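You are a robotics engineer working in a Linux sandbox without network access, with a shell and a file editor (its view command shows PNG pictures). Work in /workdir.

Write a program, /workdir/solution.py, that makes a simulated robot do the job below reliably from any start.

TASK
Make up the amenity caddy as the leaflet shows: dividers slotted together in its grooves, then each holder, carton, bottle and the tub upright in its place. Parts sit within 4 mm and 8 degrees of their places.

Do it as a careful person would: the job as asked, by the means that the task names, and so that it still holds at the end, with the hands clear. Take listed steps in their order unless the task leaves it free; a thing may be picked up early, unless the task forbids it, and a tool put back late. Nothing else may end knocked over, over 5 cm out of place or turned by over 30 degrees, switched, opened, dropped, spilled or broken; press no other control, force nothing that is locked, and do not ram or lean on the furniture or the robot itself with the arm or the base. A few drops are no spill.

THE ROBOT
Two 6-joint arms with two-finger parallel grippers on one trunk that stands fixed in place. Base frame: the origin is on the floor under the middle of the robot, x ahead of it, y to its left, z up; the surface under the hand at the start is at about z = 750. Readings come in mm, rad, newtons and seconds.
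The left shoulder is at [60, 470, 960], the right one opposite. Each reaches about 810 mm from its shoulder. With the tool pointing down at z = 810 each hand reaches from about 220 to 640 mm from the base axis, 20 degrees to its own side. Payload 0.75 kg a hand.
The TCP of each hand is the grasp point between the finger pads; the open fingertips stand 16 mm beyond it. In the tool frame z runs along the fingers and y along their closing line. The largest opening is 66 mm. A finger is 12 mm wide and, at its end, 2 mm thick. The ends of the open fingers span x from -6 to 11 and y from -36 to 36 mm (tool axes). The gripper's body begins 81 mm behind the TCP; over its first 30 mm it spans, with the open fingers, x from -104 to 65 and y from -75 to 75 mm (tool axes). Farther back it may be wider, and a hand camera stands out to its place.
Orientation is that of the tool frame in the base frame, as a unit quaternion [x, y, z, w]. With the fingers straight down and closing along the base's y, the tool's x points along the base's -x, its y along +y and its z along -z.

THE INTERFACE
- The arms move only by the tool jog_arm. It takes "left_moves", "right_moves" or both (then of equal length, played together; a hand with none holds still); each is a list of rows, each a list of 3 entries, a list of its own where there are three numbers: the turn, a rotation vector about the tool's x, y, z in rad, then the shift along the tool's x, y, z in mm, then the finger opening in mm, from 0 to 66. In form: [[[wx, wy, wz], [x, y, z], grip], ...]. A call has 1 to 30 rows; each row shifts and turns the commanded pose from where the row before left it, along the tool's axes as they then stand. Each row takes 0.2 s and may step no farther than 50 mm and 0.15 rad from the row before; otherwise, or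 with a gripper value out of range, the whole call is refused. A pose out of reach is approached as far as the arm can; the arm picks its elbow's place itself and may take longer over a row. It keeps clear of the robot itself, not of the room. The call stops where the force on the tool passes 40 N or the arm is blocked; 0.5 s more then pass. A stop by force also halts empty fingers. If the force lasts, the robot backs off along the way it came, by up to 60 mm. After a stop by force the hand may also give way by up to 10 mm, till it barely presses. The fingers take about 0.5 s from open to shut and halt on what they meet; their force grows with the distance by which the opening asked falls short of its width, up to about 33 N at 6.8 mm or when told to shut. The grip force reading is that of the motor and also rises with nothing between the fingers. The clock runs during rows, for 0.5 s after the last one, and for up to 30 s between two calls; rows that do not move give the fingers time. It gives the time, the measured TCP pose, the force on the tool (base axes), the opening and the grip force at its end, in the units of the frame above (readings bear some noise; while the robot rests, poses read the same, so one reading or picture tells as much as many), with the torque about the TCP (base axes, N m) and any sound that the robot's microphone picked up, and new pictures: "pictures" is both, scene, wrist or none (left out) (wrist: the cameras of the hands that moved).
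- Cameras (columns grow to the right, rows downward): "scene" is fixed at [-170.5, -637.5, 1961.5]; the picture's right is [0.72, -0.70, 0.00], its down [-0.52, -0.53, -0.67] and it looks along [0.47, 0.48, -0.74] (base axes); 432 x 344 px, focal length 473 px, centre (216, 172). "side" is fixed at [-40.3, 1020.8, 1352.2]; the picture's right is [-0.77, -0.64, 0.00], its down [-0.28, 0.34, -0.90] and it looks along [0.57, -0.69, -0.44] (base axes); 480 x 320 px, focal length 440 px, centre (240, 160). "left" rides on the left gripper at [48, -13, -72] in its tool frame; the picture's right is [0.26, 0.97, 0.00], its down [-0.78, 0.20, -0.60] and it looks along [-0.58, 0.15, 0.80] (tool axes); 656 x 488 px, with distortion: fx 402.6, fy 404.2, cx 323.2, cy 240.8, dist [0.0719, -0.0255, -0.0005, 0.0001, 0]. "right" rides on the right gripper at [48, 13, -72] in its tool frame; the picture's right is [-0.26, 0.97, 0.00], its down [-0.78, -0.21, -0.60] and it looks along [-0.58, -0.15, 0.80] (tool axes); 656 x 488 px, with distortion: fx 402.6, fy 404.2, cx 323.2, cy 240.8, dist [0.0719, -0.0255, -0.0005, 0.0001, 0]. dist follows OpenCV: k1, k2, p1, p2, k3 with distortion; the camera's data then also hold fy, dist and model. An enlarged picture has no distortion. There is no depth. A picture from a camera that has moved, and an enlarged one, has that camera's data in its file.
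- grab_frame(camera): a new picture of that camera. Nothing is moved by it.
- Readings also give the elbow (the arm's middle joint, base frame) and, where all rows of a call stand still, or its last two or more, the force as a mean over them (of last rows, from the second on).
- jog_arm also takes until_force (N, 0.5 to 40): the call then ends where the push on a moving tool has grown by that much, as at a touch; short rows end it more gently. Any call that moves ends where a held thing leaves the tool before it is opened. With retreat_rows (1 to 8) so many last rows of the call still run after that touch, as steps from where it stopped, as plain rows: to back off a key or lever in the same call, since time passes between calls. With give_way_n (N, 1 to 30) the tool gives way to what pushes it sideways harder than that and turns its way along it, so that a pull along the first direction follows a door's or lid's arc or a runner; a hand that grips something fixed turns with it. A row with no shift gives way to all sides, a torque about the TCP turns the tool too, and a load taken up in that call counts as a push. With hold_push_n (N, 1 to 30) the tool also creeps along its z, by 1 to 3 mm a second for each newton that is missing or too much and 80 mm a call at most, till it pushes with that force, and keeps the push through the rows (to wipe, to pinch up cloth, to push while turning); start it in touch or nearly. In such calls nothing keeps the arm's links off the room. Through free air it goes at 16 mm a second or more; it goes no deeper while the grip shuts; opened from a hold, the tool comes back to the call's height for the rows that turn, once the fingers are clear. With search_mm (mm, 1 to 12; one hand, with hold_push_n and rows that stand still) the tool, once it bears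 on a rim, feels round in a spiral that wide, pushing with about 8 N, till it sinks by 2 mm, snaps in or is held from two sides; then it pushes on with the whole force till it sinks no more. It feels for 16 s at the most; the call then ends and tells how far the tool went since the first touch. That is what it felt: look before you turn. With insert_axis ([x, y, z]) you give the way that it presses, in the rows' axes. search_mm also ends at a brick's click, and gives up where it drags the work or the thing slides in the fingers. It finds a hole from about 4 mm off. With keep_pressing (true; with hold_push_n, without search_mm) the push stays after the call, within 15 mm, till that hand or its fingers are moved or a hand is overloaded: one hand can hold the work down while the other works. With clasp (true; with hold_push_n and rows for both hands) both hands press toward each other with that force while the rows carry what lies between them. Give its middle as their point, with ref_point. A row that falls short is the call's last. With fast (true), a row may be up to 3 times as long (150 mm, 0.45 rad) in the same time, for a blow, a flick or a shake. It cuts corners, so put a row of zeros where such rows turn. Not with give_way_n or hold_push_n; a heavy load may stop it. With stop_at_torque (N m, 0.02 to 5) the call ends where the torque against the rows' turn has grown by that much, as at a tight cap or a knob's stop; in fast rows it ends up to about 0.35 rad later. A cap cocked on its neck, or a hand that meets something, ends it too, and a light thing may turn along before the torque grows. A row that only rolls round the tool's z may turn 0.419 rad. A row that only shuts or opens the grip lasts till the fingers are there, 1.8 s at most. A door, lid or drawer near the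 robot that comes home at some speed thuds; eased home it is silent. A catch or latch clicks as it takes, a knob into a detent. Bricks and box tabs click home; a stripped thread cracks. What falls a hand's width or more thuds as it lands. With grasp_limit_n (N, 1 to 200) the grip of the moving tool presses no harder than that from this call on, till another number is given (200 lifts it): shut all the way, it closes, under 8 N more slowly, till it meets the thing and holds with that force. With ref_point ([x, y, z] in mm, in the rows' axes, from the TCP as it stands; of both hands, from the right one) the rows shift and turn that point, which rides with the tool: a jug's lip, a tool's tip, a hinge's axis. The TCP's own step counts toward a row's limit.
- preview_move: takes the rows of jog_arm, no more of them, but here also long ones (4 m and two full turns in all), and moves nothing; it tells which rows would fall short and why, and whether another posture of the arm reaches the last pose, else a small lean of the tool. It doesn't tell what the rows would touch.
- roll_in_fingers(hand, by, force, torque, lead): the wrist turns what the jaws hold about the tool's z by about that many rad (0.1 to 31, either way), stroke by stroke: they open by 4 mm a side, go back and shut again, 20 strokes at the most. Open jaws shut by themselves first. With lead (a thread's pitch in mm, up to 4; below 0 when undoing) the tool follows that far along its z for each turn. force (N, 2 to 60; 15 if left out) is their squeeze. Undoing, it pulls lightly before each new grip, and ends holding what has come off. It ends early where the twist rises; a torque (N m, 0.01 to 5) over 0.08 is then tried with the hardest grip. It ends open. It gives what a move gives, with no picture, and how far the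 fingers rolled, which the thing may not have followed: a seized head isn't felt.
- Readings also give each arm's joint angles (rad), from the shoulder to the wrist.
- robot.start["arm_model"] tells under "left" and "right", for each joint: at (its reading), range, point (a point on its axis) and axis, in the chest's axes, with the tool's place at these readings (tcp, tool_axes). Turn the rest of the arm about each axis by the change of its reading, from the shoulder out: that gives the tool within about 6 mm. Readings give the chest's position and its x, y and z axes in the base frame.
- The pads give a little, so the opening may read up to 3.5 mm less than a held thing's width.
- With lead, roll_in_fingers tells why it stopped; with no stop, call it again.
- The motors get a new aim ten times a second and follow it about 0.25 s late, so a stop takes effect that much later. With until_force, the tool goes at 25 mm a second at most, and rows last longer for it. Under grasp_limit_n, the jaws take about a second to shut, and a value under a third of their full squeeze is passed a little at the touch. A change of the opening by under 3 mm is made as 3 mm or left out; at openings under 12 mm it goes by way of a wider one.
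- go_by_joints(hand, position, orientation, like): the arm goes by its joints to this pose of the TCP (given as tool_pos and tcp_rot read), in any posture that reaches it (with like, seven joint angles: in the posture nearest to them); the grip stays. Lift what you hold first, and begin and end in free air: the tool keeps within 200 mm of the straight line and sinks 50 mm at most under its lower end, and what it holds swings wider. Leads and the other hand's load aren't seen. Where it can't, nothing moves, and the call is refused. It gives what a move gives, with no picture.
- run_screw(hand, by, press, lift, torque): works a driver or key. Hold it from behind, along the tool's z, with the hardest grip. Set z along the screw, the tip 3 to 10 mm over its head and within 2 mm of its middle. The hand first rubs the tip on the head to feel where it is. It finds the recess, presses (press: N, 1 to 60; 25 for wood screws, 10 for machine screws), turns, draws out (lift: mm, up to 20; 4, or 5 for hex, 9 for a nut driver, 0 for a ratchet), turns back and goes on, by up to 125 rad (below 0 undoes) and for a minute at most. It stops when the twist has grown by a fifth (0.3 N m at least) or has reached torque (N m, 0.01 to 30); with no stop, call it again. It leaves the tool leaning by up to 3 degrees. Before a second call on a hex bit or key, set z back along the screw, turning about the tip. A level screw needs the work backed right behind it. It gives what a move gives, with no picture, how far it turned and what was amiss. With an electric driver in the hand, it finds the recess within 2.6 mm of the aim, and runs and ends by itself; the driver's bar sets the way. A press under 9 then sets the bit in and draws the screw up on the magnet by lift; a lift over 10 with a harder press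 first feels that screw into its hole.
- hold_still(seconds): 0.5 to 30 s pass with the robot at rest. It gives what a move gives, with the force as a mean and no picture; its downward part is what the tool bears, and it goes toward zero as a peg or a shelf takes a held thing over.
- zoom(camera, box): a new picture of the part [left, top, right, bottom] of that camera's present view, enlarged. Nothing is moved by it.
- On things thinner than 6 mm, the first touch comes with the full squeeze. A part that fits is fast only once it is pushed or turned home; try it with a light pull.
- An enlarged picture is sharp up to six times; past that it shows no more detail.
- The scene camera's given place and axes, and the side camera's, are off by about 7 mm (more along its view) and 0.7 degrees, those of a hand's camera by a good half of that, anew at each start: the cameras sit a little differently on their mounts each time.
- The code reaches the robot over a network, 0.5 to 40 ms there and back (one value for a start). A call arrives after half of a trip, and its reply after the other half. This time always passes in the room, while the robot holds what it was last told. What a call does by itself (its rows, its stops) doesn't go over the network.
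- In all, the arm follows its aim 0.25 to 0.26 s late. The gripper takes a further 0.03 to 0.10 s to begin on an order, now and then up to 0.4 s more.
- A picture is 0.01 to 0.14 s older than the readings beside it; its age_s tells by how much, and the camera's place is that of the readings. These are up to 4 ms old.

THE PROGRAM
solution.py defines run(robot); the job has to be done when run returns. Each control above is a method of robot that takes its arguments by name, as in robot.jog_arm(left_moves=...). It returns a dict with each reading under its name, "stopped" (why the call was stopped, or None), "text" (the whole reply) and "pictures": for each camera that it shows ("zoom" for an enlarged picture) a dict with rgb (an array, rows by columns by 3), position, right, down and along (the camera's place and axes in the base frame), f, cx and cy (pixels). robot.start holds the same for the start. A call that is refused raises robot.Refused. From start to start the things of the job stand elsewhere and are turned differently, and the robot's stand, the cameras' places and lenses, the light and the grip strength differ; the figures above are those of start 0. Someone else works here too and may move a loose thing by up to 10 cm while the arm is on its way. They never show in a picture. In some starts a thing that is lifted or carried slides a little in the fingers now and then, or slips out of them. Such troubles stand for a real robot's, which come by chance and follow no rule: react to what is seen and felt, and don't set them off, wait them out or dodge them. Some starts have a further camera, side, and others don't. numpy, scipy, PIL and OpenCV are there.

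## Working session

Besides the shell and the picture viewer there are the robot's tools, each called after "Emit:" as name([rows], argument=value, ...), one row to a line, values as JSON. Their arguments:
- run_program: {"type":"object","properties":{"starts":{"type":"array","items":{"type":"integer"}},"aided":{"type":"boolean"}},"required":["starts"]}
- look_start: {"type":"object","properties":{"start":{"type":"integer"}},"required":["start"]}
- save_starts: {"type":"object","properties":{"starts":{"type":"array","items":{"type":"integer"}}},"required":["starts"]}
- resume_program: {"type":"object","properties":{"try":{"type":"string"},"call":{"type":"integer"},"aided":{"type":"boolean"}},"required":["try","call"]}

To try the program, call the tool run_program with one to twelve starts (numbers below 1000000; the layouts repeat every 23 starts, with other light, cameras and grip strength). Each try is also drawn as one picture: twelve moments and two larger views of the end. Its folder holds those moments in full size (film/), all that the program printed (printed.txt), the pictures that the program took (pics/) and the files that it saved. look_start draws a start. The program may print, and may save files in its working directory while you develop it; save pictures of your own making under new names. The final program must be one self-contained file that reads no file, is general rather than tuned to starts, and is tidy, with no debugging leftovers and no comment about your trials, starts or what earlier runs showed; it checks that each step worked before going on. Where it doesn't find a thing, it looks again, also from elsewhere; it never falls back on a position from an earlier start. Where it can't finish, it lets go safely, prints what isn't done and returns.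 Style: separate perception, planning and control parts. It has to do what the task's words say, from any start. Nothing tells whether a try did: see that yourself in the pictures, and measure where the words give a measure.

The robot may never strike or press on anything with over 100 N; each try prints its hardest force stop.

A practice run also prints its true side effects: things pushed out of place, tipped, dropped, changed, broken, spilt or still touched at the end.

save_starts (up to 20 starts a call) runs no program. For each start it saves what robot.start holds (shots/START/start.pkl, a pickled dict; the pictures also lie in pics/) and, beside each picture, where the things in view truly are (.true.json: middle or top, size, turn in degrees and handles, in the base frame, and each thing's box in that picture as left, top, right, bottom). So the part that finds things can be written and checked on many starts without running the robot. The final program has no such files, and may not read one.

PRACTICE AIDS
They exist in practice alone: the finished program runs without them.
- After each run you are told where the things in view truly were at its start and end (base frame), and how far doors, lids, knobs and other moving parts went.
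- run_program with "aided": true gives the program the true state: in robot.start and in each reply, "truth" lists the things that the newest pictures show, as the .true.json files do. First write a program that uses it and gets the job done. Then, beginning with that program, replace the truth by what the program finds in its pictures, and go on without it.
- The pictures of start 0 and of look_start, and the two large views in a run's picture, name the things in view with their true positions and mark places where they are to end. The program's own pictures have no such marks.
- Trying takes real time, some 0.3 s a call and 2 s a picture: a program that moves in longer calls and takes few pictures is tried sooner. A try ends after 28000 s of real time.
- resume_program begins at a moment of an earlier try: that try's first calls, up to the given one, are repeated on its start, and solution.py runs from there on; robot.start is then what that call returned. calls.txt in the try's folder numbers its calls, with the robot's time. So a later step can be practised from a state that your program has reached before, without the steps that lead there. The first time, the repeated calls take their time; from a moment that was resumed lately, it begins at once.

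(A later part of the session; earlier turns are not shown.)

View /workdir/tmp/a.jpg

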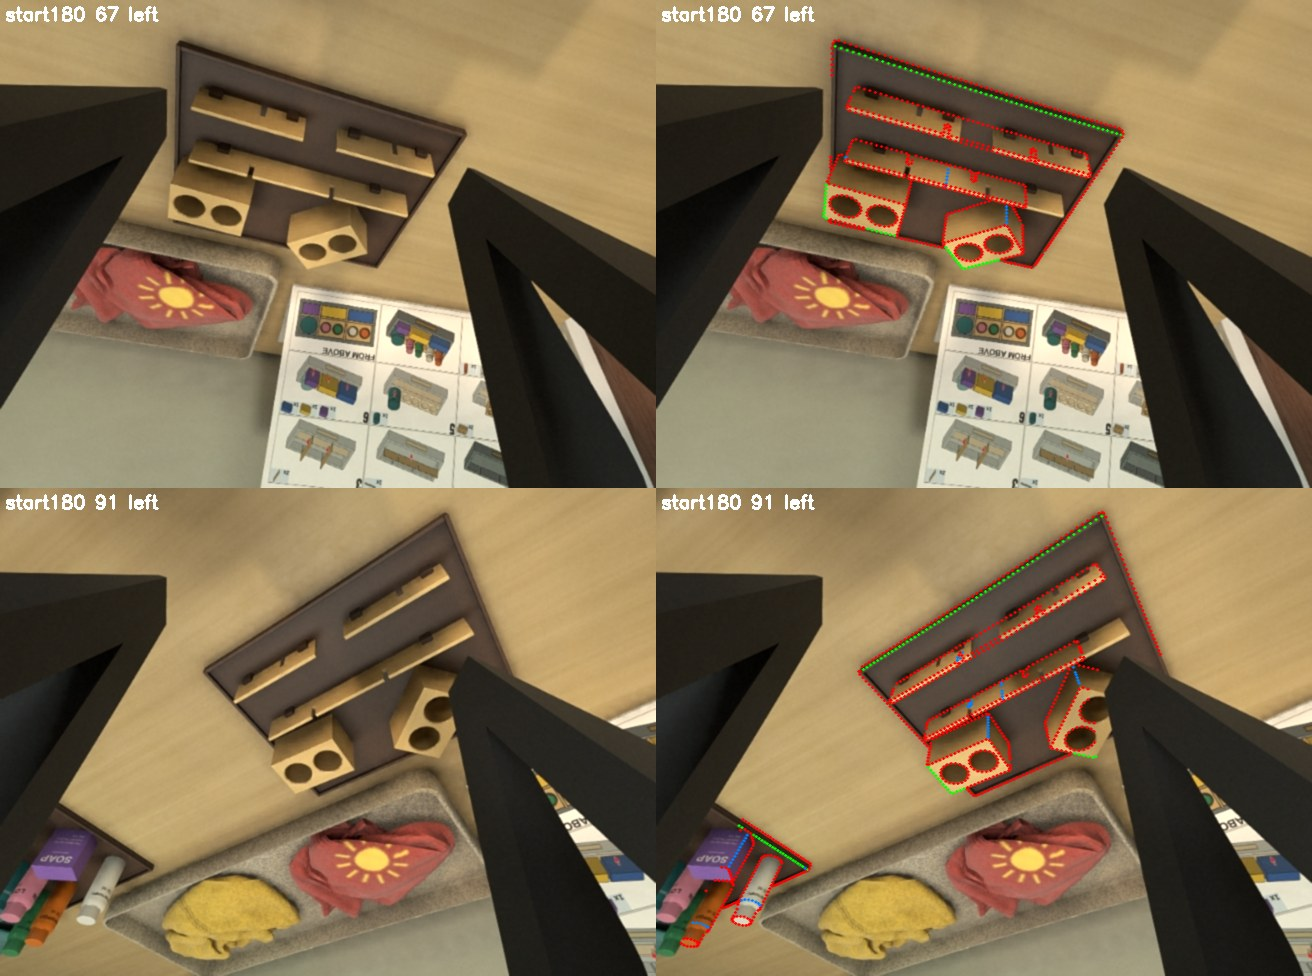

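```bash
cd /workdir && wc -l src/*.py && cat src/d_belief.py
```

```text
   157 src/a_head.py
   233 src/b_models.py
   365 src/c_vision.py
   306 src/d_belief.py
   441 src/e_planning.py
   199 src/f_control.py
   476 src/g_job.py
  2177 total


# ======================================================================================
# Perception, part 2: what all pictures tell together
# ======================================================================================

ARM_BIAS, ARM_SWAY, CAMERA_MOUNT = spread(2.5 * DEG, 6), spread(0.7 * DEG, 2.5), spread(0.35 * DEG, 4)
SWAY_LENGTH = 300.0
STANDING = spread(np.array([0.2, 0.2, 4]) * DEG, (7, 7, 0.3))
TOPPLED = spread(np.array([20, 7, 5]) * DEG, 7)
SEATED = spread(0.5 * DEG, (0.8, 0.8, 0.3))
NUDGED = spread(np.array([0.3, 0.3, 1.5]) * DEG, (2, 2, 0.5))
SWIVELLED, SLID = spread(np.array([0.7, 3.5, 0.7]) * DEG, (1.5, 0.3, 1.5)), spread(0, (2.5, 0.2, 2.5))
END_FOR_END, HALF_TURNS = upright((0, 0, 0), np.pi), np.pi * np.array([0 * Z, Z, X, Y])
SURE_FIT, GOOD_FIT, POOR_FIT, ENOUGH_EDGES = 0.78, 0.55, 0.4, 14


class Belief:
    """A Kalman filter over the things' poses, the cameras' mounts and the errors of the arms' readings.

    Each pose is kept in the frame of its parent: the base (None), a hand or another thing. An
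    arm's error is a fixed bias plus a sway that changes as the arm moves.
    """

    def __init__(self, readings, cameras):
        keys = [(hand, kind) for hand in HANDS for kind in ('bias', 'sway', 'camera')] + list(THINGS)
        self.slots = {key: slice(6 * index, 6 * index + 6) for index, key in enumerate(keys)}
        self.covariance = np.zeros((6 * len(keys), 6 * len(keys)))
        self.poses, self.parents, self.errors, self.facing, self.seated = {}, {}, {}, {}, set()
        self.readings, self.swayed_at = dict(readings), dict(readings)
        self.openings = dict.fromkeys(HANDS, WIDEST)
        for hand in HANDS:
            self.put((hand, 'camera'), inverse(readings[hand]) @ cameras[hand], CAMERA_MOUNT, hand)
            for kind, doubt in (('bias', ARM_BIAS), ('sway', ARM_SWAY)):
                self.errors[hand, kind] = np.zeros(6)
                self.loosen((hand, kind), doubt)

    def put(self, key, pose, doubt, parent=None):
        self.poses[key], self.parents[key] = pose, parent
        self.covariance[self.slots[key]] = self.covariance[:, self.slots[key]] = 0
        self.loosen(key, doubt)

    def seat(self, name, parent, pose):
        self.put(name, pose, SEATED, parent)
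        self.seated.add(name)

    def forget(self, name):
        self.poses.pop(name, None)
        self.facing.pop(name, None)
        self.seated.discard(name)

    def loosen(self, key, doubt):
        self.covariance[self.slots[key], self.slots[key]] += doubt

    def sway(self, hand):
        """Let an arm's error change by as much as the way since its last picture allows."""
        moved = twist_between(self.swayed_at[hand], self.readings[hand])
        kept = np.exp(-(moved[3:] @ moved[3:] + 400 ** 2 * moved[:3] @ moved[:3]) / SWAY_LENGTH ** 2)
        slot = self.slots[hand, 'sway']
        self.errors[hand, 'sway'] *= kept
        self.covariance[slot] *= kept
        self.covariance[:, slot] *= kept
        self.loosen((hand, 'sway'), ARM_SWAY * (1 - kept ** 2) + spread(0.05 * DEG, 0.15))
        self.swayed_at[hand] = self.readings[hand]

    def error(self, hand):
        return self.errors[hand, 'bias'] + self.errors[hand, 'sway']

    def as_read(self, hand, tool):
        """The reading at which the tool truly has this pose."""
        return nudged(tool, -self.error(hand))

    def pose(self, key):
        """Where a hand's tool, a camera or a thing is in the base frame."""
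        if key in HANDS:
            return nudged(self.readings[key], self.error(key))
        return self.poses[key] if self.parents[key] is None else self.pose(self.parents[key]) @ self.poses[key]

    def slopes(self, key):
        """How that pose's twist follows from the filter's state."""
        slopes = np.zeros((6, len(self.covariance)))
        if key in HANDS:
            slopes[:, self.slots[key, 'bias']] = slopes[:, self.slots[key, 'sway']] = np.eye(6)
        elif self.parents[key] is None:
            slopes[:, self.slots[key]] = np.eye(6)
        else:
            parent = self.pose(self.parents[key])
            slopes = lever(self.pose(key)[:3, 3] - parent[:3, 3]) @ self.slopes(self.parents[key])
            slopes[:, self.slots[key]] = np.kron(np.eye(2), parent[:3, :3])
        return slopes

    def slopes_from(self, key, observer):
        return self.slopes(key) - lever(self.pose(key)[:3, 3] - self.pose(observer)[:3, 3]) @ self.slopes(observer)

    def doubt_from(self, key, observer):
        slopes = self.slopes_from(key, observer)
        return slopes @ self.covariance @ slopes.T

    def knows(self, key):
        return key is None or key in HANDS or key in self.poses and self.knows(self.parents[key])

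    def known(self):
        return [name for name in THINGS if self.knows(name)]

    def loose(self):
        """The known things that stand by themselves."""
        return [name for name in self.known() if self.parents[name] is None]

    def stands(self, name):
        return self.pose(name)[2, 2] > 0.95

    def load(self, hand):
        return next((name for name in self.known() if self.parents[name] == hand), None)

    def play(self, name):
        """How a thing may move when it is touched, in its parent's axes. A held one swivels between the pads."""
        if self.parents[name] not in HANDS:
            return NUDGED
        to_foot = lever(self.poses[name][:3, 3] - PAD)
        return to_foot @ SWIVELLED @ to_foot.T

    def slide(self, name):
        """Take a held part to have slid through the fingers until they caught it again near its top."""
        pose, height = self.poses[name], THINGS[name][0].size[2]
        self.poses[name] = pose @ frame(place=Z * (carry(inverse(pose), PAD)[2] + 4 - height))
        self.loosen(name, 9 * self.play(name))

    def body(self, key):
        if key in HANDS:
            return Body(fingertips_shape(self.openings[key]), 'black', self.pose(key), 0)
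        return Body(*THINGS[key], self.pose(key), 0)

    def bodies(self, but=()):
        return [self.body(name) for name in self.known() if name not in but]

    def veil(self, hand, tool=None):
        """A gripper as something that hides things."""
        pose = self.pose(hand) if tool is None else tool
        return Body(gripper_shape(round(self.openings[hand])), 'black', pose, 2)

    def surroundings(self, name):
        """What may hide a thing or lie behind it. Until the trays are found, a part is taken to stand on one."""
        if name in HANDS:
            return []
        bodies = self.bodies(but=[name]) + [self.veil(hand) for hand in HANDS] + [PLATFORM]
        if name in PARTS and not self.knows(TRAY_OF[name]):
            bodies.append(Body(TRAY_GROUND, 'brown', upright((*self.pose(name)[:2, 3], TABLE)), 0))
        return bodies

    def shown(self, view, name):
        """Whether a thing's middle lies well inside a picture and near enough to be measured."""
        middle = carry(self.pose(name), THINGS[name][0].centre)
        return view.shows(view.project(middle), 25) and 0 < (middle - view.eye) @ view.pose[:3, 2] < 600

    def sight(self, view, hand, key, slack, turned=False):
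        """Fit a thing to a picture, allowing it that slack (in its parent's axes) beyond the filter's doubt."""
        view.pose, body = self.pose((hand, 'camera')), self.body(key)
        body = body._replace(pose=body.pose @ END_FOR_END) if turned else body
        slack = in_axes(self.pose(self.parents[key]), slack) if self.parents.get(key) else slack
        return locate(view, body, self.surroundings(key), self.doubt_from(key, (hand, 'camera')) + slack)

    def absorb(self, hand, key, sighting, slack):
        """Correct everything by a sighting. One that the filter can't explain means that the thing has moved."""
        information, slopes = sighting.information, self.slopes_from(key, (hand, 'camera'))
        for moved in (False, True):
            weight = np.linalg.solve(np.eye(6) + information @ slopes @ self.covariance @ slopes.T, information)
            if moved or key in HANDS or sighting.twist @ weight @ sighting.twist < 30:
                break
            self.loosen(key, 2 * slack)
        gain = self.covariance @ slopes.T @ weight
        change = gain @ sighting.twist
        self.covariance -= gain @ slopes @ self.covariance
        self.covariance = (self.covariance + self.covariance.T) / 2
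        for other, slot in self.slots.items():
            if other in self.errors:
                self.errors[other] += change[slot]
            elif other in self.poses:
                self.poses[other] = nudged(self.poses[other], change[slot])

    def observe(self, view, hand, key, least=GOOD_FIT, widening=1):
        """Look for a known thing near its place: True if it is there, False if not, None if the view can't tell."""
        slack = np.zeros((6, 6)) if key in HANDS else self.play(key) * widening ** 2
        sighting = self.sight(view, hand, key, slack)
        if sighting is None or sighting.count < ENOUGH_EDGES * (1 + (widening > 1)):
            return None
        if sighting.quality < least:
            return False if sighting.quality < POOR_FIT else None
        if key not in HANDS:
            self.loosen(key, self.play(key) / 400)
        self.absorb(hand, key, sighting, slack)
        return True

    def review(self, view, hand, wanted):
        """Observe all that a picture shows, and search farther for wanted things that are free to move.

        Sure fits go first, so that a doubtful one can't mislead the rest.
        """
        view.pose = self.pose((hand, 'camera'))
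        names = [name for name in dict.fromkeys([*wanted, *THINGS])
                 if self.knows(name) and (name in wanted or self.shown(view, name))]
        seen = {name: self.observe(view, hand, name, SURE_FIT) for name in names}
        seen = {name: seen[name] or self.observe(view, hand, name) for name in names}
        free = set(wanted) - self.seated
        return {name: seen[name] or name in free and self.observe(view, hand, name, 0.7, 4) or seen[name]
                for name in names}

    def reconsider(self, view, hand, name):
        """Some things fit nearly as well slid along themselves, end for end or, once toppled, upside down."""
        along = np.r_[0, 0, 0, self.poses[name][:3, 0]] * THINGS[name][0].size[0] / 10
        slack = np.outer(along, along) + spread(0.2 * DEG, 0.3)
        for turned in (False, True) if name in DIVIDERS else ():
            fit, body = self.sight(view, hand, name, slack, turned), self.body(name)
            if fit and fit.quality > GOOD_FIT and np.linalg.norm(fit.twist[3:]) > 6:
                slid = body._replace(pose=nudged(body.pose @ (END_FOR_END if turned else np.eye(4)), fit.twist))
                if preference(view, slid, body, self.surroundings(name)) > 20:
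                    self.loosen(name, slack)
                    self.absorb(hand, name, fit, slack)
                    self.facing.pop(name, None)
        view.pose, body = self.pose((hand, 'camera')), self.body(name)
        turns = [body.shape.turned(turn) for turn in HALF_TURNS[:2 if self.stands(name) else 4]]
        evidence = self.facing.get(name, np.zeros(4))
        for index, turn in enumerate(turns[1:], 1):
            evidence[index] += preference(view, body._replace(pose=body.pose @ turn), body, self.surroundings(name))
        best = evidence[:len(turns)].argmax()
        self.poses[name], self.facing[name] = self.poses[name] @ turns[best], evidence[np.arange(4) ^ best]

    def retilt(self, looks, name):
        """One picture shows a toppled plate alike at two tilts. Take the one that suits all these looks.

        A look is a view and the thing's surroundings in it.
        """
        body, doubt = self.body(name), spread(2 * DEG, 4)

        def support(pose):
            sightings = [locate(view, body._replace(pose=pose), others, doubt) for view, others in looks]
            return sum(sighting.quality for sighting in sightings if sighting)

        tilts = [body.pose @ body.shape.turned(X * angle) for angle in np.arange(-72, 73, 8) * DEG]
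        self.put(name, max(tilts, key=support), 4 * doubt)

    def point_away(self, name, place):
        """A thing that tips over lands with its top away from the place where it stood."""
        body = self.body(name)
        away = unit(carry(body.pose, body.shape.centre)[:2] - place)
        if body.pose[:3, 2] @ (*away, 2) < 0:
            self.poses[name] = self.poses[name] @ body.shape.turned(X * np.pi)

    def covers(self, names, place):
        """Whether a place on the table lies within the outline of one of these things."""
        return any((np.abs(carry(inverse(body.pose), place)) < body.shape.extent)[:2].all()
                   for body in map(self.body, filter(self.knows, names)))

    def candidates(self, view, name, shape):
        """Poses at which a picture's colours suggest that a thing may stand, if it looks like that shape."""
        veils = [self.veil(hand) for hand in HANDS] + [PLATFORM] + (self.bodies(but=TRAYS) if name in TRAYS else [])
        others = self.bodies(but=TRAYS if name in PARTS else PARTS)
        stock = [self.pose(part)[:3, 3] for part in self.known() if TRAY_OF.get(part) == name]
        two_ended = shape.period > np.pi or shape is not THINGS[name][0]
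        yaws = (0, np.pi / 2) if name in TRAYS else (0, np.pi) if two_ended else (0,)
        for place in likely_places(view, shape, THINGS[name][1], TABLE + TRAY_FLOOR * (name in PARTS), veils):
            if overlaps(shape, place, others) or stock and np.linalg.norm(np.mean(stock, axis=0) - place[:3, 3]) > 110:
                continue
            if name in PARTS and all(map(self.knows, TRAYS)):
                place[2, 3] = TABLE + TRAY_FLOOR * self.covers(TRAYS, place[:3, 3])
            yield from (place @ upright((0, 0, 0), yaw) for yaw in yaws)

    def best_fit(self, view, hand, name, guesses):
        """Of some guesses (a pose and its doubt) the one that fits a picture best: the fit, its sighting, the guess."""
        best = 0, None, None
        for guess in guesses:
            self.put(name, *guess)
            sighting = self.sight(view, hand, name, NUDGED) if self.shown(view, name) else None
            if sighting and sighting.count >= ENOUGH_EDGES * (2 if name in PARTS else 5) and sighting.quality > best[0]:
                fitted = self.body(name)._replace(pose=nudged(guess[0], sighting.twist))
                if fills_its_outline(view, fitted, self.surroundings(name)):
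                    best = sighting.quality, sighting, guess
            if best[0] > 0.93:
                break
        self.forget(name)
        return best

    def search(self, view, hand, name, may_have_fallen=False):
        """Look for a thing all over a picture. True if it is found."""
        view.pose, shape = self.pose((hand, 'camera')), THINGS[name][0]
        places, doubt = list(self.candidates(view, name, shape)), STANDING * (1 if name in PARTS else 4)
        quality, sighting, guess = self.best_fit(view, hand, name, [(place, doubt) for place in places])
        if may_have_fallen and quality < 0.88:
            guesses = [(place, in_axes(place, TOPPLED)) for place in places]
            for box, lying in ways_to_lie(shape):
                guesses += [(place @ lying, in_axes(place, TOPPLED)) for place in self.candidates(view, name, box)]
            fallen = self.best_fit(view, hand, name, guesses)
            if fallen[0] > max(quality + 0.05, 0.7):
                quality, sighting, guess = fallen
        if quality < (0.62 if name in PARTS else 0.7):
            return False
        self.put(name, guess[0], guess[1] + spread((0, 0, 30 * DEG * (shape.period > 0)), (200, 200, 0)))
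        self.absorb(hand, name, sighting, NUDGED)
        if shape.period > np.pi or not self.stands(name):
            self.reconsider(view, hand, name)
        return True


def overlaps(shape, pose, bodies):
    """Whether a thing at this pose would share its room with one of the bodies."""
    probes = carry(pose, shape.centre + np.outer([-0.3, 0, 0.3], X * shape.size[0]))
    return any(body.shape.distance(carry(inverse(body.pose), probes)).min() < 4 for body in bodies)
```

```bash
cd /workdir && cat src/c_vision.py
```

```text
# ======================================================================================
# Perception, part 1: what one picture tells
# ======================================================================================

# A colour is (log R/G, log B/G, log lightness) in a picture balanced on the table.
# paint: the mean colour and its spread, first on faces that look up, then on the sides
PAINTS = {
    'table': [(0.135, -0.30, -0.10), (0.025, 0.04, 0.28), (0.135, -0.30, -0.10), (0.025, 0.04, 0.28)],
    'wood': [(0.155, -0.38, 0.18), (0.025, 0.04, 0.16), (0.20, -0.46, -0.67), (0.035, 0.055, 0.32)],
    'bore': [(0.24, -0.54, -1.00), (0.04, 0.08, 0.25), (0.24, -0.54, -1.00), (0.04, 0.08, 0.25)],
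    'grey': [(-0.04, -0.02, 0.06), (0.025, 0.03, 0.17), (-0.02, -0.09, -0.63), (0.07, 0.10, 0.26)],
    'floor': [(-0.03, -0.02, -0.15), (0.025, 0.04, 0.40), (-0.02, -0.09, -0.63), (0.07, 0.10, 0.26)],
    'groove': [(-0.08, -0.02, -1.10), (0.07, 0.07, 0.45), (-0.08, -0.02, -1.40), (0.07, 0.07, 0.45)],
    'label': [(0.22, -0.80, -0.50), (0.05, 0.14, 0.25), (0.22, -0.80, -0.50), (0.05, 0.14, 0.25)],
    'brown': [(0.17, -0.13, -0.85), (0.04, 0.055, 0.27), (0.22, -0.24, -1.20), (0.045, 0.07, 0.30)],
    'black': [(0.02, -0.05, -1.40), (0.10, 0.12, 0.35), (0.05, -0.10, -1.70), (0.10, 0.15, 0.35)],
    'white': [(0.02, -0.07, 0.43), (0.025, 0.03, 0.13), (0.03, -0.06, -0.14), (0.045, 0.05, 0.29)],
    'yellow': [(0.15, -0.85, 0.24), (0.025, 0.08, 0.14), (0.19, -1.05, -0.42), (0.035, 0.11, 0.33)],
    'orange': [(0.57, -0.80, -0.12), (0.04, 0.09, 0.15), (0.60, -1.05, -0.80), (0.06, 0.22, 0.33)],
    'pink': [(0.42, 0.11, 0.20), (0.03, 0.04, 0.14), (0.47, 0.13, -0.48), (0.06, 0.06, 0.32)],
    'purple': [(0.27, 0.47, 0.03), (0.03, 0.05, 0.15), (0.31, 0.39, -0.90), (0.08, 0.13, 0.35)],
    'blue': [(-0.37, 0.40, -0.12), (0.045, 0.045, 0.14), (-0.35, 0.37, -0.63), (0.09, 0.08, 0.26)],
    'teal': [(-0.63, -0.01, -0.37), (0.09, 0.035, 0.16), (-0.86, 0.02, -1.10), (0.19, 0.055, 0.31)],
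    'gloss': [(-0.55, -0.03, -0.65), (0.20, 0.05, 0.30), (-0.75, 0.00, -1.00), (0.22, 0.06, 0.31)],
    'sheen': [(-0.25, -0.14, -0.80), (0.15, 0.08, 0.33), (-0.25, -0.14, -0.80), (0.15, 0.08, 0.33)],
    'green': [(-0.68, -0.43, -0.44), (0.05, 0.045, 0.14), (-0.80, -0.46, -1.05), (0.11, 0.08, 0.29)],
}
# Each paint has two rows in these tables: its top and its side.
TONE_OF = {paint: 2 * index for index, paint in enumerate(PAINTS)}
TONE_MEANS, TONE_SPREADS = np.array(list(PAINTS.values()), np.float32).reshape(-1, 2, 3).transpose(1, 0, 2)

EDGE_ERROR, SWELL, INDEPENDENT_EDGES = 0.5, 0.3, 25
SHADOW, HAND_SHADOW = 0.35, 0.95

Edges = namedtuple('Edges', 'pixels normals means spreads shadows weights slopes swells')
Sighting = namedtuple('Sighting', 'twist information quality count')


def colour_of(rgb):
    rgb = np.maximum(rgb, 0) + np.float32(4)
    logs = np.log(rgb)
    return np.stack([logs[..., 0] - logs[..., 1], logs[..., 2] - logs[..., 1], np.log(rgb.sum(-1) / 390)], -1)


def likeness(colours, mean, spreads, shadow=0.0):
    """Near 1 for colours within the spreads of the mean, or darker by a shadow, falling toward 0 farther off."""
    offsets = colours - mean
    offsets[..., 2] -= np.clip(offsets[..., 2], -shadow, 0)
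    return 1 / (1 + (((offsets / spreads) ** 2).sum(-1) / 14) ** 2)


def white_balance(rgb):
    """Gains that give the table, which fills much of the picture, its standard colour."""
    pixels = cv2.GaussianBlur(rgb, (0, 0), 2)[::4, ::4].reshape(-1, 3).astype(float)
    a, b, light = colour_of(pixels).T
    wooden = (a > 0) & (a < 0.3) & (b < -0.17) & (b > -0.48) & (light > -1)
    table = np.median(pixels[wooden], axis=0) if wooden.mean() > 0.03 else np.array([150.0, 131.0, 95.0])
    return (np.array([150.0, 131.0, 95.0]) / table).astype(np.float32)


class View:
    """A picture and its camera. pose starts as the robot reads it and is then corrected."""

    def __init__(self, picture, gains):
        self.rgb = cv2.GaussianBlur(picture['rgb'].astype(np.float32), (0, 0), 0.7) * gains
        self.size = np.array(self.rgb.shape[1::-1])
        axes = np.column_stack([picture['right'], picture['down'], picture['along']])
        self.pose = frame(Rotation.from_matrix(axes).as_matrix(), picture['position'])
        self.focal = np.array([picture['f'], picture.get('fy', picture['f'])], float)
        self.centre = np.array([picture['cx'], picture['cy']]) - 0.5
        self.dist = np.array(picture.get('dist', np.zeros(5)), float)

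    @property
    def eye(self):
        return self.pose[:3, 3]

    def distorted(self, flat):
        k1, k2, p1, p2, k3 = self.dist
        x, y = flat[..., 0], flat[..., 1]
        r = np.minimum(x * x + y * y, 1.5)
        gain = 1 + r * (k1 + r * (k2 + r * k3))
        return np.stack([x * gain + 2 * p1 * x * y + p2 * (r + 2 * x * x),
                         y * gain + p1 * (r + 2 * y * y) + 2 * p2 * x * y], -1)

    def project(self, points):
        local = (points - self.eye) @ self.pose[:3, :3]
        flat = local[..., :2] / np.maximum(local[..., 2:], 1e-3)
        return self.distorted(np.clip(flat, -20, 20)) * self.focal + self.centre

    def rays(self, pixels):
        seen = flat = (pixels - self.centre) / self.focal
        for _ in range(4):
            flat = flat + seen - self.distorted(flat)
        return unit(np.c_[flat, np.ones(len(flat))] @ self.pose[:3, :3].T)

    def shows(self, pixels, margin=3):
        return ((pixels >= margin) & (pixels < self.size - 1 - margin)).all(-1)

    def colours(self, pixels):
        """Colours at a table (rows by columns by 2) of pixel places."""
        pixels = pixels.astype(np.float32)
        return cv2.remap(self.rgb, pixels[..., 0], pixels[..., 1], cv2.INTER_CUBIC, borderMode=cv2.BORDER_REPLICATE)


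def cast(eye, rays, bodies):
    """For each ray: how far it gets, the index of the body that it meets (or -1) and the tone there."""
    depth, met = np.full(len(rays), np.inf), np.full(len(rays), -1)
    tones = np.full(len(rays), TONE_OF['table'])
    for index, body in enumerate(bodies):
        rotation = body.pose[:3, :3]
        origin, local = (eye - body.pose[:3, 3]) @ rotation, rays @ rotation
        toward = body.shape.centre - origin
        nearest = np.maximum(local @ toward, 0)
        near = np.flatnonzero(toward @ toward - nearest ** 2 < (body.shape.radius + body.grown) ** 2)
        for solid in body.shape.solids if len(near) else ():
            reach, face = solid.hit(origin, local[near], body.grown)
            first = (reach < depth[near]) & (reach > 0)
            depth[near[first]], met[near[first]] = reach[first], index
            normals = solid.normals[face[first]]
            grazing = (solid.paint == 'gloss') & ((normals * local[near[first]]).sum(1) > -0.28)
            tones[near[first]] = (np.where(grazing, TONE_OF['sheen'], TONE_OF[solid.paint or body.paint])
                                  + (normals @ rotation[2] < 0.7))
    return depth, met, tones


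def edge_points(shape, eye, step):
    """Points and tangents along a shape's edges as seen from eye, all in the shape's frame."""
    lines = list(shape.lines)
    for radius, bottom, top in shape.flanks:
        off = np.arccos(min(radius / max(np.hypot(*eye[:2]), 1e-6), 1))
        for angle in np.arctan2(eye[1], eye[0]) + np.array([-off, off]) if off else ():
            side = radius * np.array([np.cos(angle), np.sin(angle), 0])
            lines.append((side + Z * bottom, side + Z * top))
    points, tangents = [], []
    for start, end in lines:
        length = np.linalg.norm(end - start)
        count = max(int(length / step), 1)
        points.append(start + np.outer((np.arange(count) + 0.5) / count, end - start))
        tangents.append(np.tile((end - start) / length, (count, 1)))
    for radius, z, x in shape.rings:
        ring = circle(radius, z, x, max(int(2 * np.pi * radius / step), 16))
        points.append(ring)
        tangents.append(np.cross(Z, ring - (x, 0, z)) / radius)
    return np.concatenate(points), np.concatenate(tangents)


def trace(view, body, others, pivot):
    """The edges that a body should show, with the colours to expect on its own side and beyond.

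    slopes tell by how many pixels each moves along its normal under a twist about the pivot.
    """
    eye = carry(inverse(body.pose), view.eye)
    pixel = max(np.linalg.norm(eye - body.shape.centre), 80) / view.focal[0]
    points, tangents = edge_points(body.shape, eye, min(7 * pixel, 5))
    points, tangents = carry(body.pose, points), tangents @ body.pose[:3, :3].T
    pixels = view.project(points)
    length = np.linalg.norm(view.project(points + 0.01 * tangents) - pixels, axis=1) / 0.01 * pixel
    spaced = np.diff(np.floor(np.cumsum(np.minimum(1.4 * length, 1))), prepend=0) > 0
    inside = view.shows(pixels, 6) & spaced & (length > 0.2)
    points, tangents, pixels = points[inside], tangents[inside], pixels[inside]
    gradient = np.stack([view.project(points + 0.01 * axis) - pixels for axis in np.eye(3)], -1) / 0.01
    along = np.einsum('nij,nj->ni', gradient, tangents)
    normals = unit(along[:, ::-1] * (1, -1))
    bodies = [body] + others
    rays = np.concatenate([unit(points - view.eye)] + [view.rays(pixels + s * 2 * normals) for s in (-1, 1)])
    depth, met, tones = (a.reshape(3, -1) for a in cast(view.eye, rays, bodies))
    distance = np.linalg.norm(points - view.eye, axis=1)
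    veiled = np.array([b.grown > 0 for b in bodies] + [False])[met[1:]] & (depth[1:] < distance + 25)
    keep = (depth[0] > distance - 0.3) & (met[1:] == 0).any(0) & ~veiled.any(0)
    means, spreads = TONE_MEANS[tones[1:]], TONE_SPREADS[tones[1:]]
    means[..., 2] -= 0.22 * ((depth[1:] > distance + 10) & (met[1:] >= 0) & (tones[1:] % 2 == 0))
    flip = (met[2] == 0) & ((met[1] != 0) | (means[1, :, 2] > means[0, :, 2]))
    normals[flip] *= -1
    means[:, flip], spreads[:, flip] = means[::-1, flip], spreads[::-1, flip]
    difference = means[0] - means[1]
    weights = np.clip(np.linalg.norm(difference / np.hypot(*spreads), axis=1) / 2, 0.2, 1)
    spreads = np.sqrt(spreads ** 2 + (0.15 * difference) ** 2 + (0.01 * np.exp(-means[..., 2:])) ** 2)
    pull = np.einsum('ni,nij->nj', normals, gradient)
    slopes = np.c_[np.cross(points - pivot, pull), pull]
    swells = np.hypot(SWELL, body.shape.give * np.linalg.norm(pull, axis=1))
    shadows = np.interp(distance, (150, 260), (HAND_SHADOW, SHADOW))
    columns = pixels, normals, means.transpose(1, 0, 2), spreads.transpose(1, 0, 2), shadows, weights, slopes, swells
    return Edges(*(column[keep] for column in columns))


def edge_weight(edges):
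    """What one edge point counts for. Neighbours share their errors, so a long outline tells no more than a few."""
    return min(1, INDEPENDENT_EDGES / (edges.weights.sum() + 1e-6)) / EDGE_ERROR ** 2


def edge_evidence(view, edges, reach):
    """Across each edge, pixel by pixel within reach: how much it looks like that edge (0 to 1), and where exactly."""
    offsets = np.arange(-reach - 3, reach + 4)
    places = edges.pixels[:, None] + offsets[:, None] * edges.normals[:, None]
    along = (edges.normals[:, ::-1] * (1, -1))[:, None]
    rgb = np.mean([view.colours(places + s * along) for s in (-2, 0, 2)], axis=0)
    size = np.linalg.norm(gaussian_filter1d(rgb, 0.8, axis=1, order=1), axis=2)
    before, here, after = size[:, 2:-4], size[:, 3:-3], size[:, 4:-2]
    rows, columns = np.nonzero((here >= before) & (here > after) & view.shows(places[:, 3:-3]))
    inner = colour_of((rgb[rows, columns] + rgb[rows, columns + 1]) / 2)
    outer = colour_of((rgb[rows, columns + 5] + rgb[rows, columns + 6]) / 2)
    means, spreads, shadows = edges.means[rows], edges.spreads[rows], edges.shadows[rows]
    expected = means[:, 0] - means[:, 1]
    way = expected / (spreads ** 2).sum(1)
    share = ((inner - outer) * way).sum(1) / ((expected * way).sum(1) + 1e-6)
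    agreement = np.where(edges.weights[rows] > 0.25, np.clip(share / 0.45, 0.05, 1), 0.5)
    contrast = here[rows, columns] / (np.linalg.norm(rgb[rows, columns + 3], axis=1) + 40)
    strength = np.zeros(here.shape)
    strength[rows, columns] = (agreement * contrast ** 2 / (contrast ** 2 + 0.02 ** 2)
                               * (0.05 + 0.95 * likeness(inner, means[:, 0], spreads[:, 0], shadows))
                               * (0.40 + 0.60 * likeness(outer, means[:, 1], spreads[:, 1], shadows)))
    bend = np.minimum(before - 2 * here + after, -1e-6)
    return strength, offsets[3:-3] + np.clip(0.5 * (before - after) / bend, -0.5, 0.5)


def best_guesses(edges, strength, places, covariance, slack, wanted, count=200):
    """Distinct twists that explain many edges, from guesses built by matching one edge after another."""
    rng = np.random.default_rng(0)
    slopes, reach = edges.slopes, strength.shape[1] // 2
    twists, doubts = np.zeros((count, 6)), np.tile(covariance, (count, 1, 1))
    guesses, promise = np.arange(count), strength.max(1) ** 2 + 1e-6
    for _ in range(9):
        offered = rng.choice(len(slopes), (count, 8), p=promise / promise.sum())
        variances = ((slopes[offered] @ doubts) * slopes[offered]).sum(2)
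        picked = offered[guesses, variances.argmax(1)]
        slope, variance = slopes[picked], variances.max(1) + slack ** 2
        misses = places[picked] - (slope * twists).sum(1)[:, None]
        odds = strength[picked] ** 2 * np.exp(-0.5 * misses ** 2 / variance[:, None])
        choice = (np.log(odds + 1e-30) + rng.gumbel(size=odds.shape)).argmax(1)
        lean = np.einsum('gij,gj->gi', doubts, slope) * (odds[guesses, choice] > 0.002)[:, None]
        twists += lean * (misses[guesses, choice] / variance)[:, None]
        doubts -= lean[:, :, None] * lean[:, None, :] / variance[:, None, None]
    twists[0] = 0
    tolerant = gaussian_filter1d(maximum_filter1d(strength, 2 * int(slack) + 1, axis=1), slack / 2, axis=1)
    moves = twists @ slopes.T
    scores = tolerant[np.arange(len(slopes)), np.clip(np.rint(moves).astype(int) + reach, 0, 2 * reach)].sum(1)
    scores -= 0.5 * (np.linalg.solve(covariance, twists.T).T * twists).sum(1)
    chosen = []
    while len(chosen) < wanted and np.isfinite(scores.max()):
        chosen.append(twists[scores.argmax()])
        scores[np.abs(moves - moves[scores.argmax()]).max(1) < 2.5 * slack] = -np.inf
    return chosen


def polish(edges, strength, places, twist, mean, covariance, slack):
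    """Robust least squares on the nearest good edges. Gives the twist, its information and each edge's match.

    A seventh unknown takes up how blur or a dent makes the whole outline swell or shrink.
    """
    slopes, rows = np.c_[edges.slopes, edges.swells], np.arange(len(strength))
    prior, state = block_diag(np.linalg.inv(covariance), 1), np.r_[twist, 0]
    for width in np.geomspace(2 * slack, 1.2, 7):
        misses = places - (slopes @ state)[:, None]
        matches = strength * np.exp(-0.5 * (misses / width) ** 2)
        best = matches.argmax(1)
        match = matches[rows, best]
        weights = match / (1 + (misses[rows, best] / (0.6 * width)) ** 2) * edge_weight(edges)
        information = (slopes.T * weights) @ slopes
        state = np.linalg.solve(information + prior, slopes.T @ (weights * places[rows, best]) + prior[:, :6] @ mean)
    shared = np.outer(information[6, :6], information[6, :6]) / (information[6, 6] + prior[6, 6])
    return state[:6], information[:6, :6] - shared, match


def fits(view, body, others, covariance, start, doubt, wanted):
    """One round of fitting about a start: for each of some twists, its sighting and the doubt that is left."""
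    body = body._replace(pose=nudged(body.pose, start))
    edges = trace(view, body, others, body.pose[:3, 3])
    if edges.weights.sum() < 8:
        return []
    sigma = np.sqrt(((edges.slopes @ doubt) * edges.slopes).sum(1).max())
    slack = float(np.clip(sigma / 6, 1, 3.5))
    strength, places = edge_evidence(view, edges, int(np.clip(3 * sigma + 3, 6, 90)))
    results = []
    for step in best_guesses(edges, strength, places, doubt, slack, wanted) if sigma > 1.5 else [np.zeros(6)]:
        step, information, match = polish(edges, strength, places, step, -start, covariance, slack)
        quality = edges.weights @ np.minimum(match / 0.5, 1) / edges.weights.sum()
        moved = np.abs(edges.slopes @ step).max()
        left = np.linalg.inv(np.linalg.inv(covariance) + information / INDEPENDENT_EDGES / (1 + moved / 4) ** 2)
        twist = np.r_[turn_of(spin(step[:3]) @ spin(start[:3])), step[3:] + start[3:]]
        results.append((Sighting(twist, information, quality, edges.weights.sum()), left if moved > 1.5 else None))
    return results


def locate(view, body, others, covariance):
    """The twist, within the covariance, that fits a body's edges to the picture. None if little of it can show."""
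    covariance = covariance + spread(1e-4, 0.02)
    best, best_score = None, -np.inf
    for sighting, doubt in fits(view, body, others, covariance, np.zeros(6), covariance, 3):
        expected = 0.75 * sighting.count
        for _ in range(4):
            again = [] if doubt is None else fits(view, body, others, covariance, sighting.twist, doubt, 1)
            if again:
                sighting, doubt = again[0]
        sighting = sighting._replace(quality=sighting.quality * min(sighting.count / expected, 1))
        score = sighting.quality - 0.3 * sighting.twist @ np.linalg.solve(covariance, sighting.twist) / sighting.count
        if score > best_score:
            best, best_score = sighting, score
        if best_score > 0.85:
            break
    return best


def preference(view, first, second, others):
    """By about how many pixels the picture suits the first body better, where the two would look different."""
    corners = view.project(np.concatenate([carry(body.pose, body.shape.corners) for body in (first, second)]))
    low, high = np.clip([corners.min(0), corners.max(0)], 2, view.size - 3)
    step = max(np.sqrt(np.prod(high - low) / 15000), 1)
    pixels = np.dstack(np.meshgrid(*(np.arange(a, b + 1, step) for a, b in zip(low, high)))).reshape(-1, 2)
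    (_, met, tones), (_, rival_met, rival_tones) = (cast(view.eye, view.rays(pixels), [body] + others)
                                                    for body in (first, second))
    veiled = np.array([False] + [body.grown > 0 for body in others] + [False])
    telling = (tones != rival_tones) & ~veiled[met] & ~veiled[rival_met]
    if not telling.any():
        return 0.0
    colours = colour_of(view.colours(pixels[None, telling])[0])
    suits = [likeness(colours, TONE_MEANS[t[telling]], TONE_SPREADS[t[telling]], SHADOW) for t in (tones, rival_tones)]
    return float((suits[0] - suits[1]).sum() * step ** 2)


def fills_its_outline(view, body, others):
    """Whether the picture suits a body better than it suits what would show without it."""
    return preference(view, body, body._replace(shape=SPECK), others) > 0


def likely_places(view, shape, paint, floor, veils, count=6):
    """Upright poses at which a thing's top face matches the picture, mapped onto the plane of that face."""
    cell, half = 2.0, int(np.hypot(*shape.size[:2]) / 4) + 6
    xs, ys = np.meshgrid(np.arange(150, 760, cell), np.arange(-700, 760, cell))
    points = np.dstack([xs, ys, np.full(xs.shape, floor + shape.size[2])])
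    pixels = view.project(points)
    tone = TONE_OF[paint]
    match = likeness(colour_of(view.colours(pixels)), TONE_MEANS[tone], TONE_SPREADS[tone] * (1, 1, 1.3)) - 0.5
    seen = view.shows(pixels) & ((points - view.eye) @ view.pose[:3, 2] > 0)
    if not seen.any():
        return []
    coarse = np.dstack(np.meshgrid(*(np.arange(4.0, size, 8) for size in view.size)))
    veiled = cast(view.eye, view.rays(coarse.reshape(-1, 2)), veils)[1].reshape(coarse.shape[:2]) >= 0
    spots = np.minimum(pixels[seen].astype(int) // 8, np.array(veiled.shape[::-1]) - 1)
    seen[seen] = ~veiled[spots[:, 1], spots[:, 0]]
    window = tuple(slice(where.min(), where.max() + 1) for where in np.nonzero(seen))
    match, points = np.where(seen, match, 0).astype(np.float32)[window], points[window]
    us, vs = np.meshgrid(*[np.arange(-half, half + 1) * cell] * 2)
    grid = np.dstack([us, vs, np.full(us.shape, shape.corners[:, 2].max() - 0.05)])
    best, best_yaw = np.full(match.shape, -1.0), np.zeros(match.shape)
    step = 2.5 * DEG if shape is CADDY else min(10 * DEG, max(shape.size[1], 8) / shape.size[0] / 2)
    for yaw in np.arange(0, np.pi, step) if shape.period else [0.0]:
        local = grid @ spin(Z * yaw)
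        outside = shape.hull.distance(local)
        top = outside < 0.3
        for bore in (solid for solid in shape.solids if solid.paint == 'bore'):
            top &= bore.distance(local) > 0
        around = ~top & (outside < 8)
        if shape is CADDY:
            top &= outside > -CADDY_WALL
        kernel = (top / top.sum() - around / around.sum()).astype(np.float32)
        score = cv2.filter2D(match, -1, kernel, borderType=cv2.BORDER_CONSTANT)
        best_yaw[score > best], best = yaw, np.maximum(score, best)
    poses = []
    while len(poses) < count and best.max() > 0.15:
        spot = np.unravel_index(best.argmax(), best.shape)
        poses.append(upright((*points[spot][:2], floor), best_yaw[spot]))
        best[np.linalg.norm(points - points[spot], axis=2) < max(12, shape.size[0] / 4)] = -1
    return poses
```

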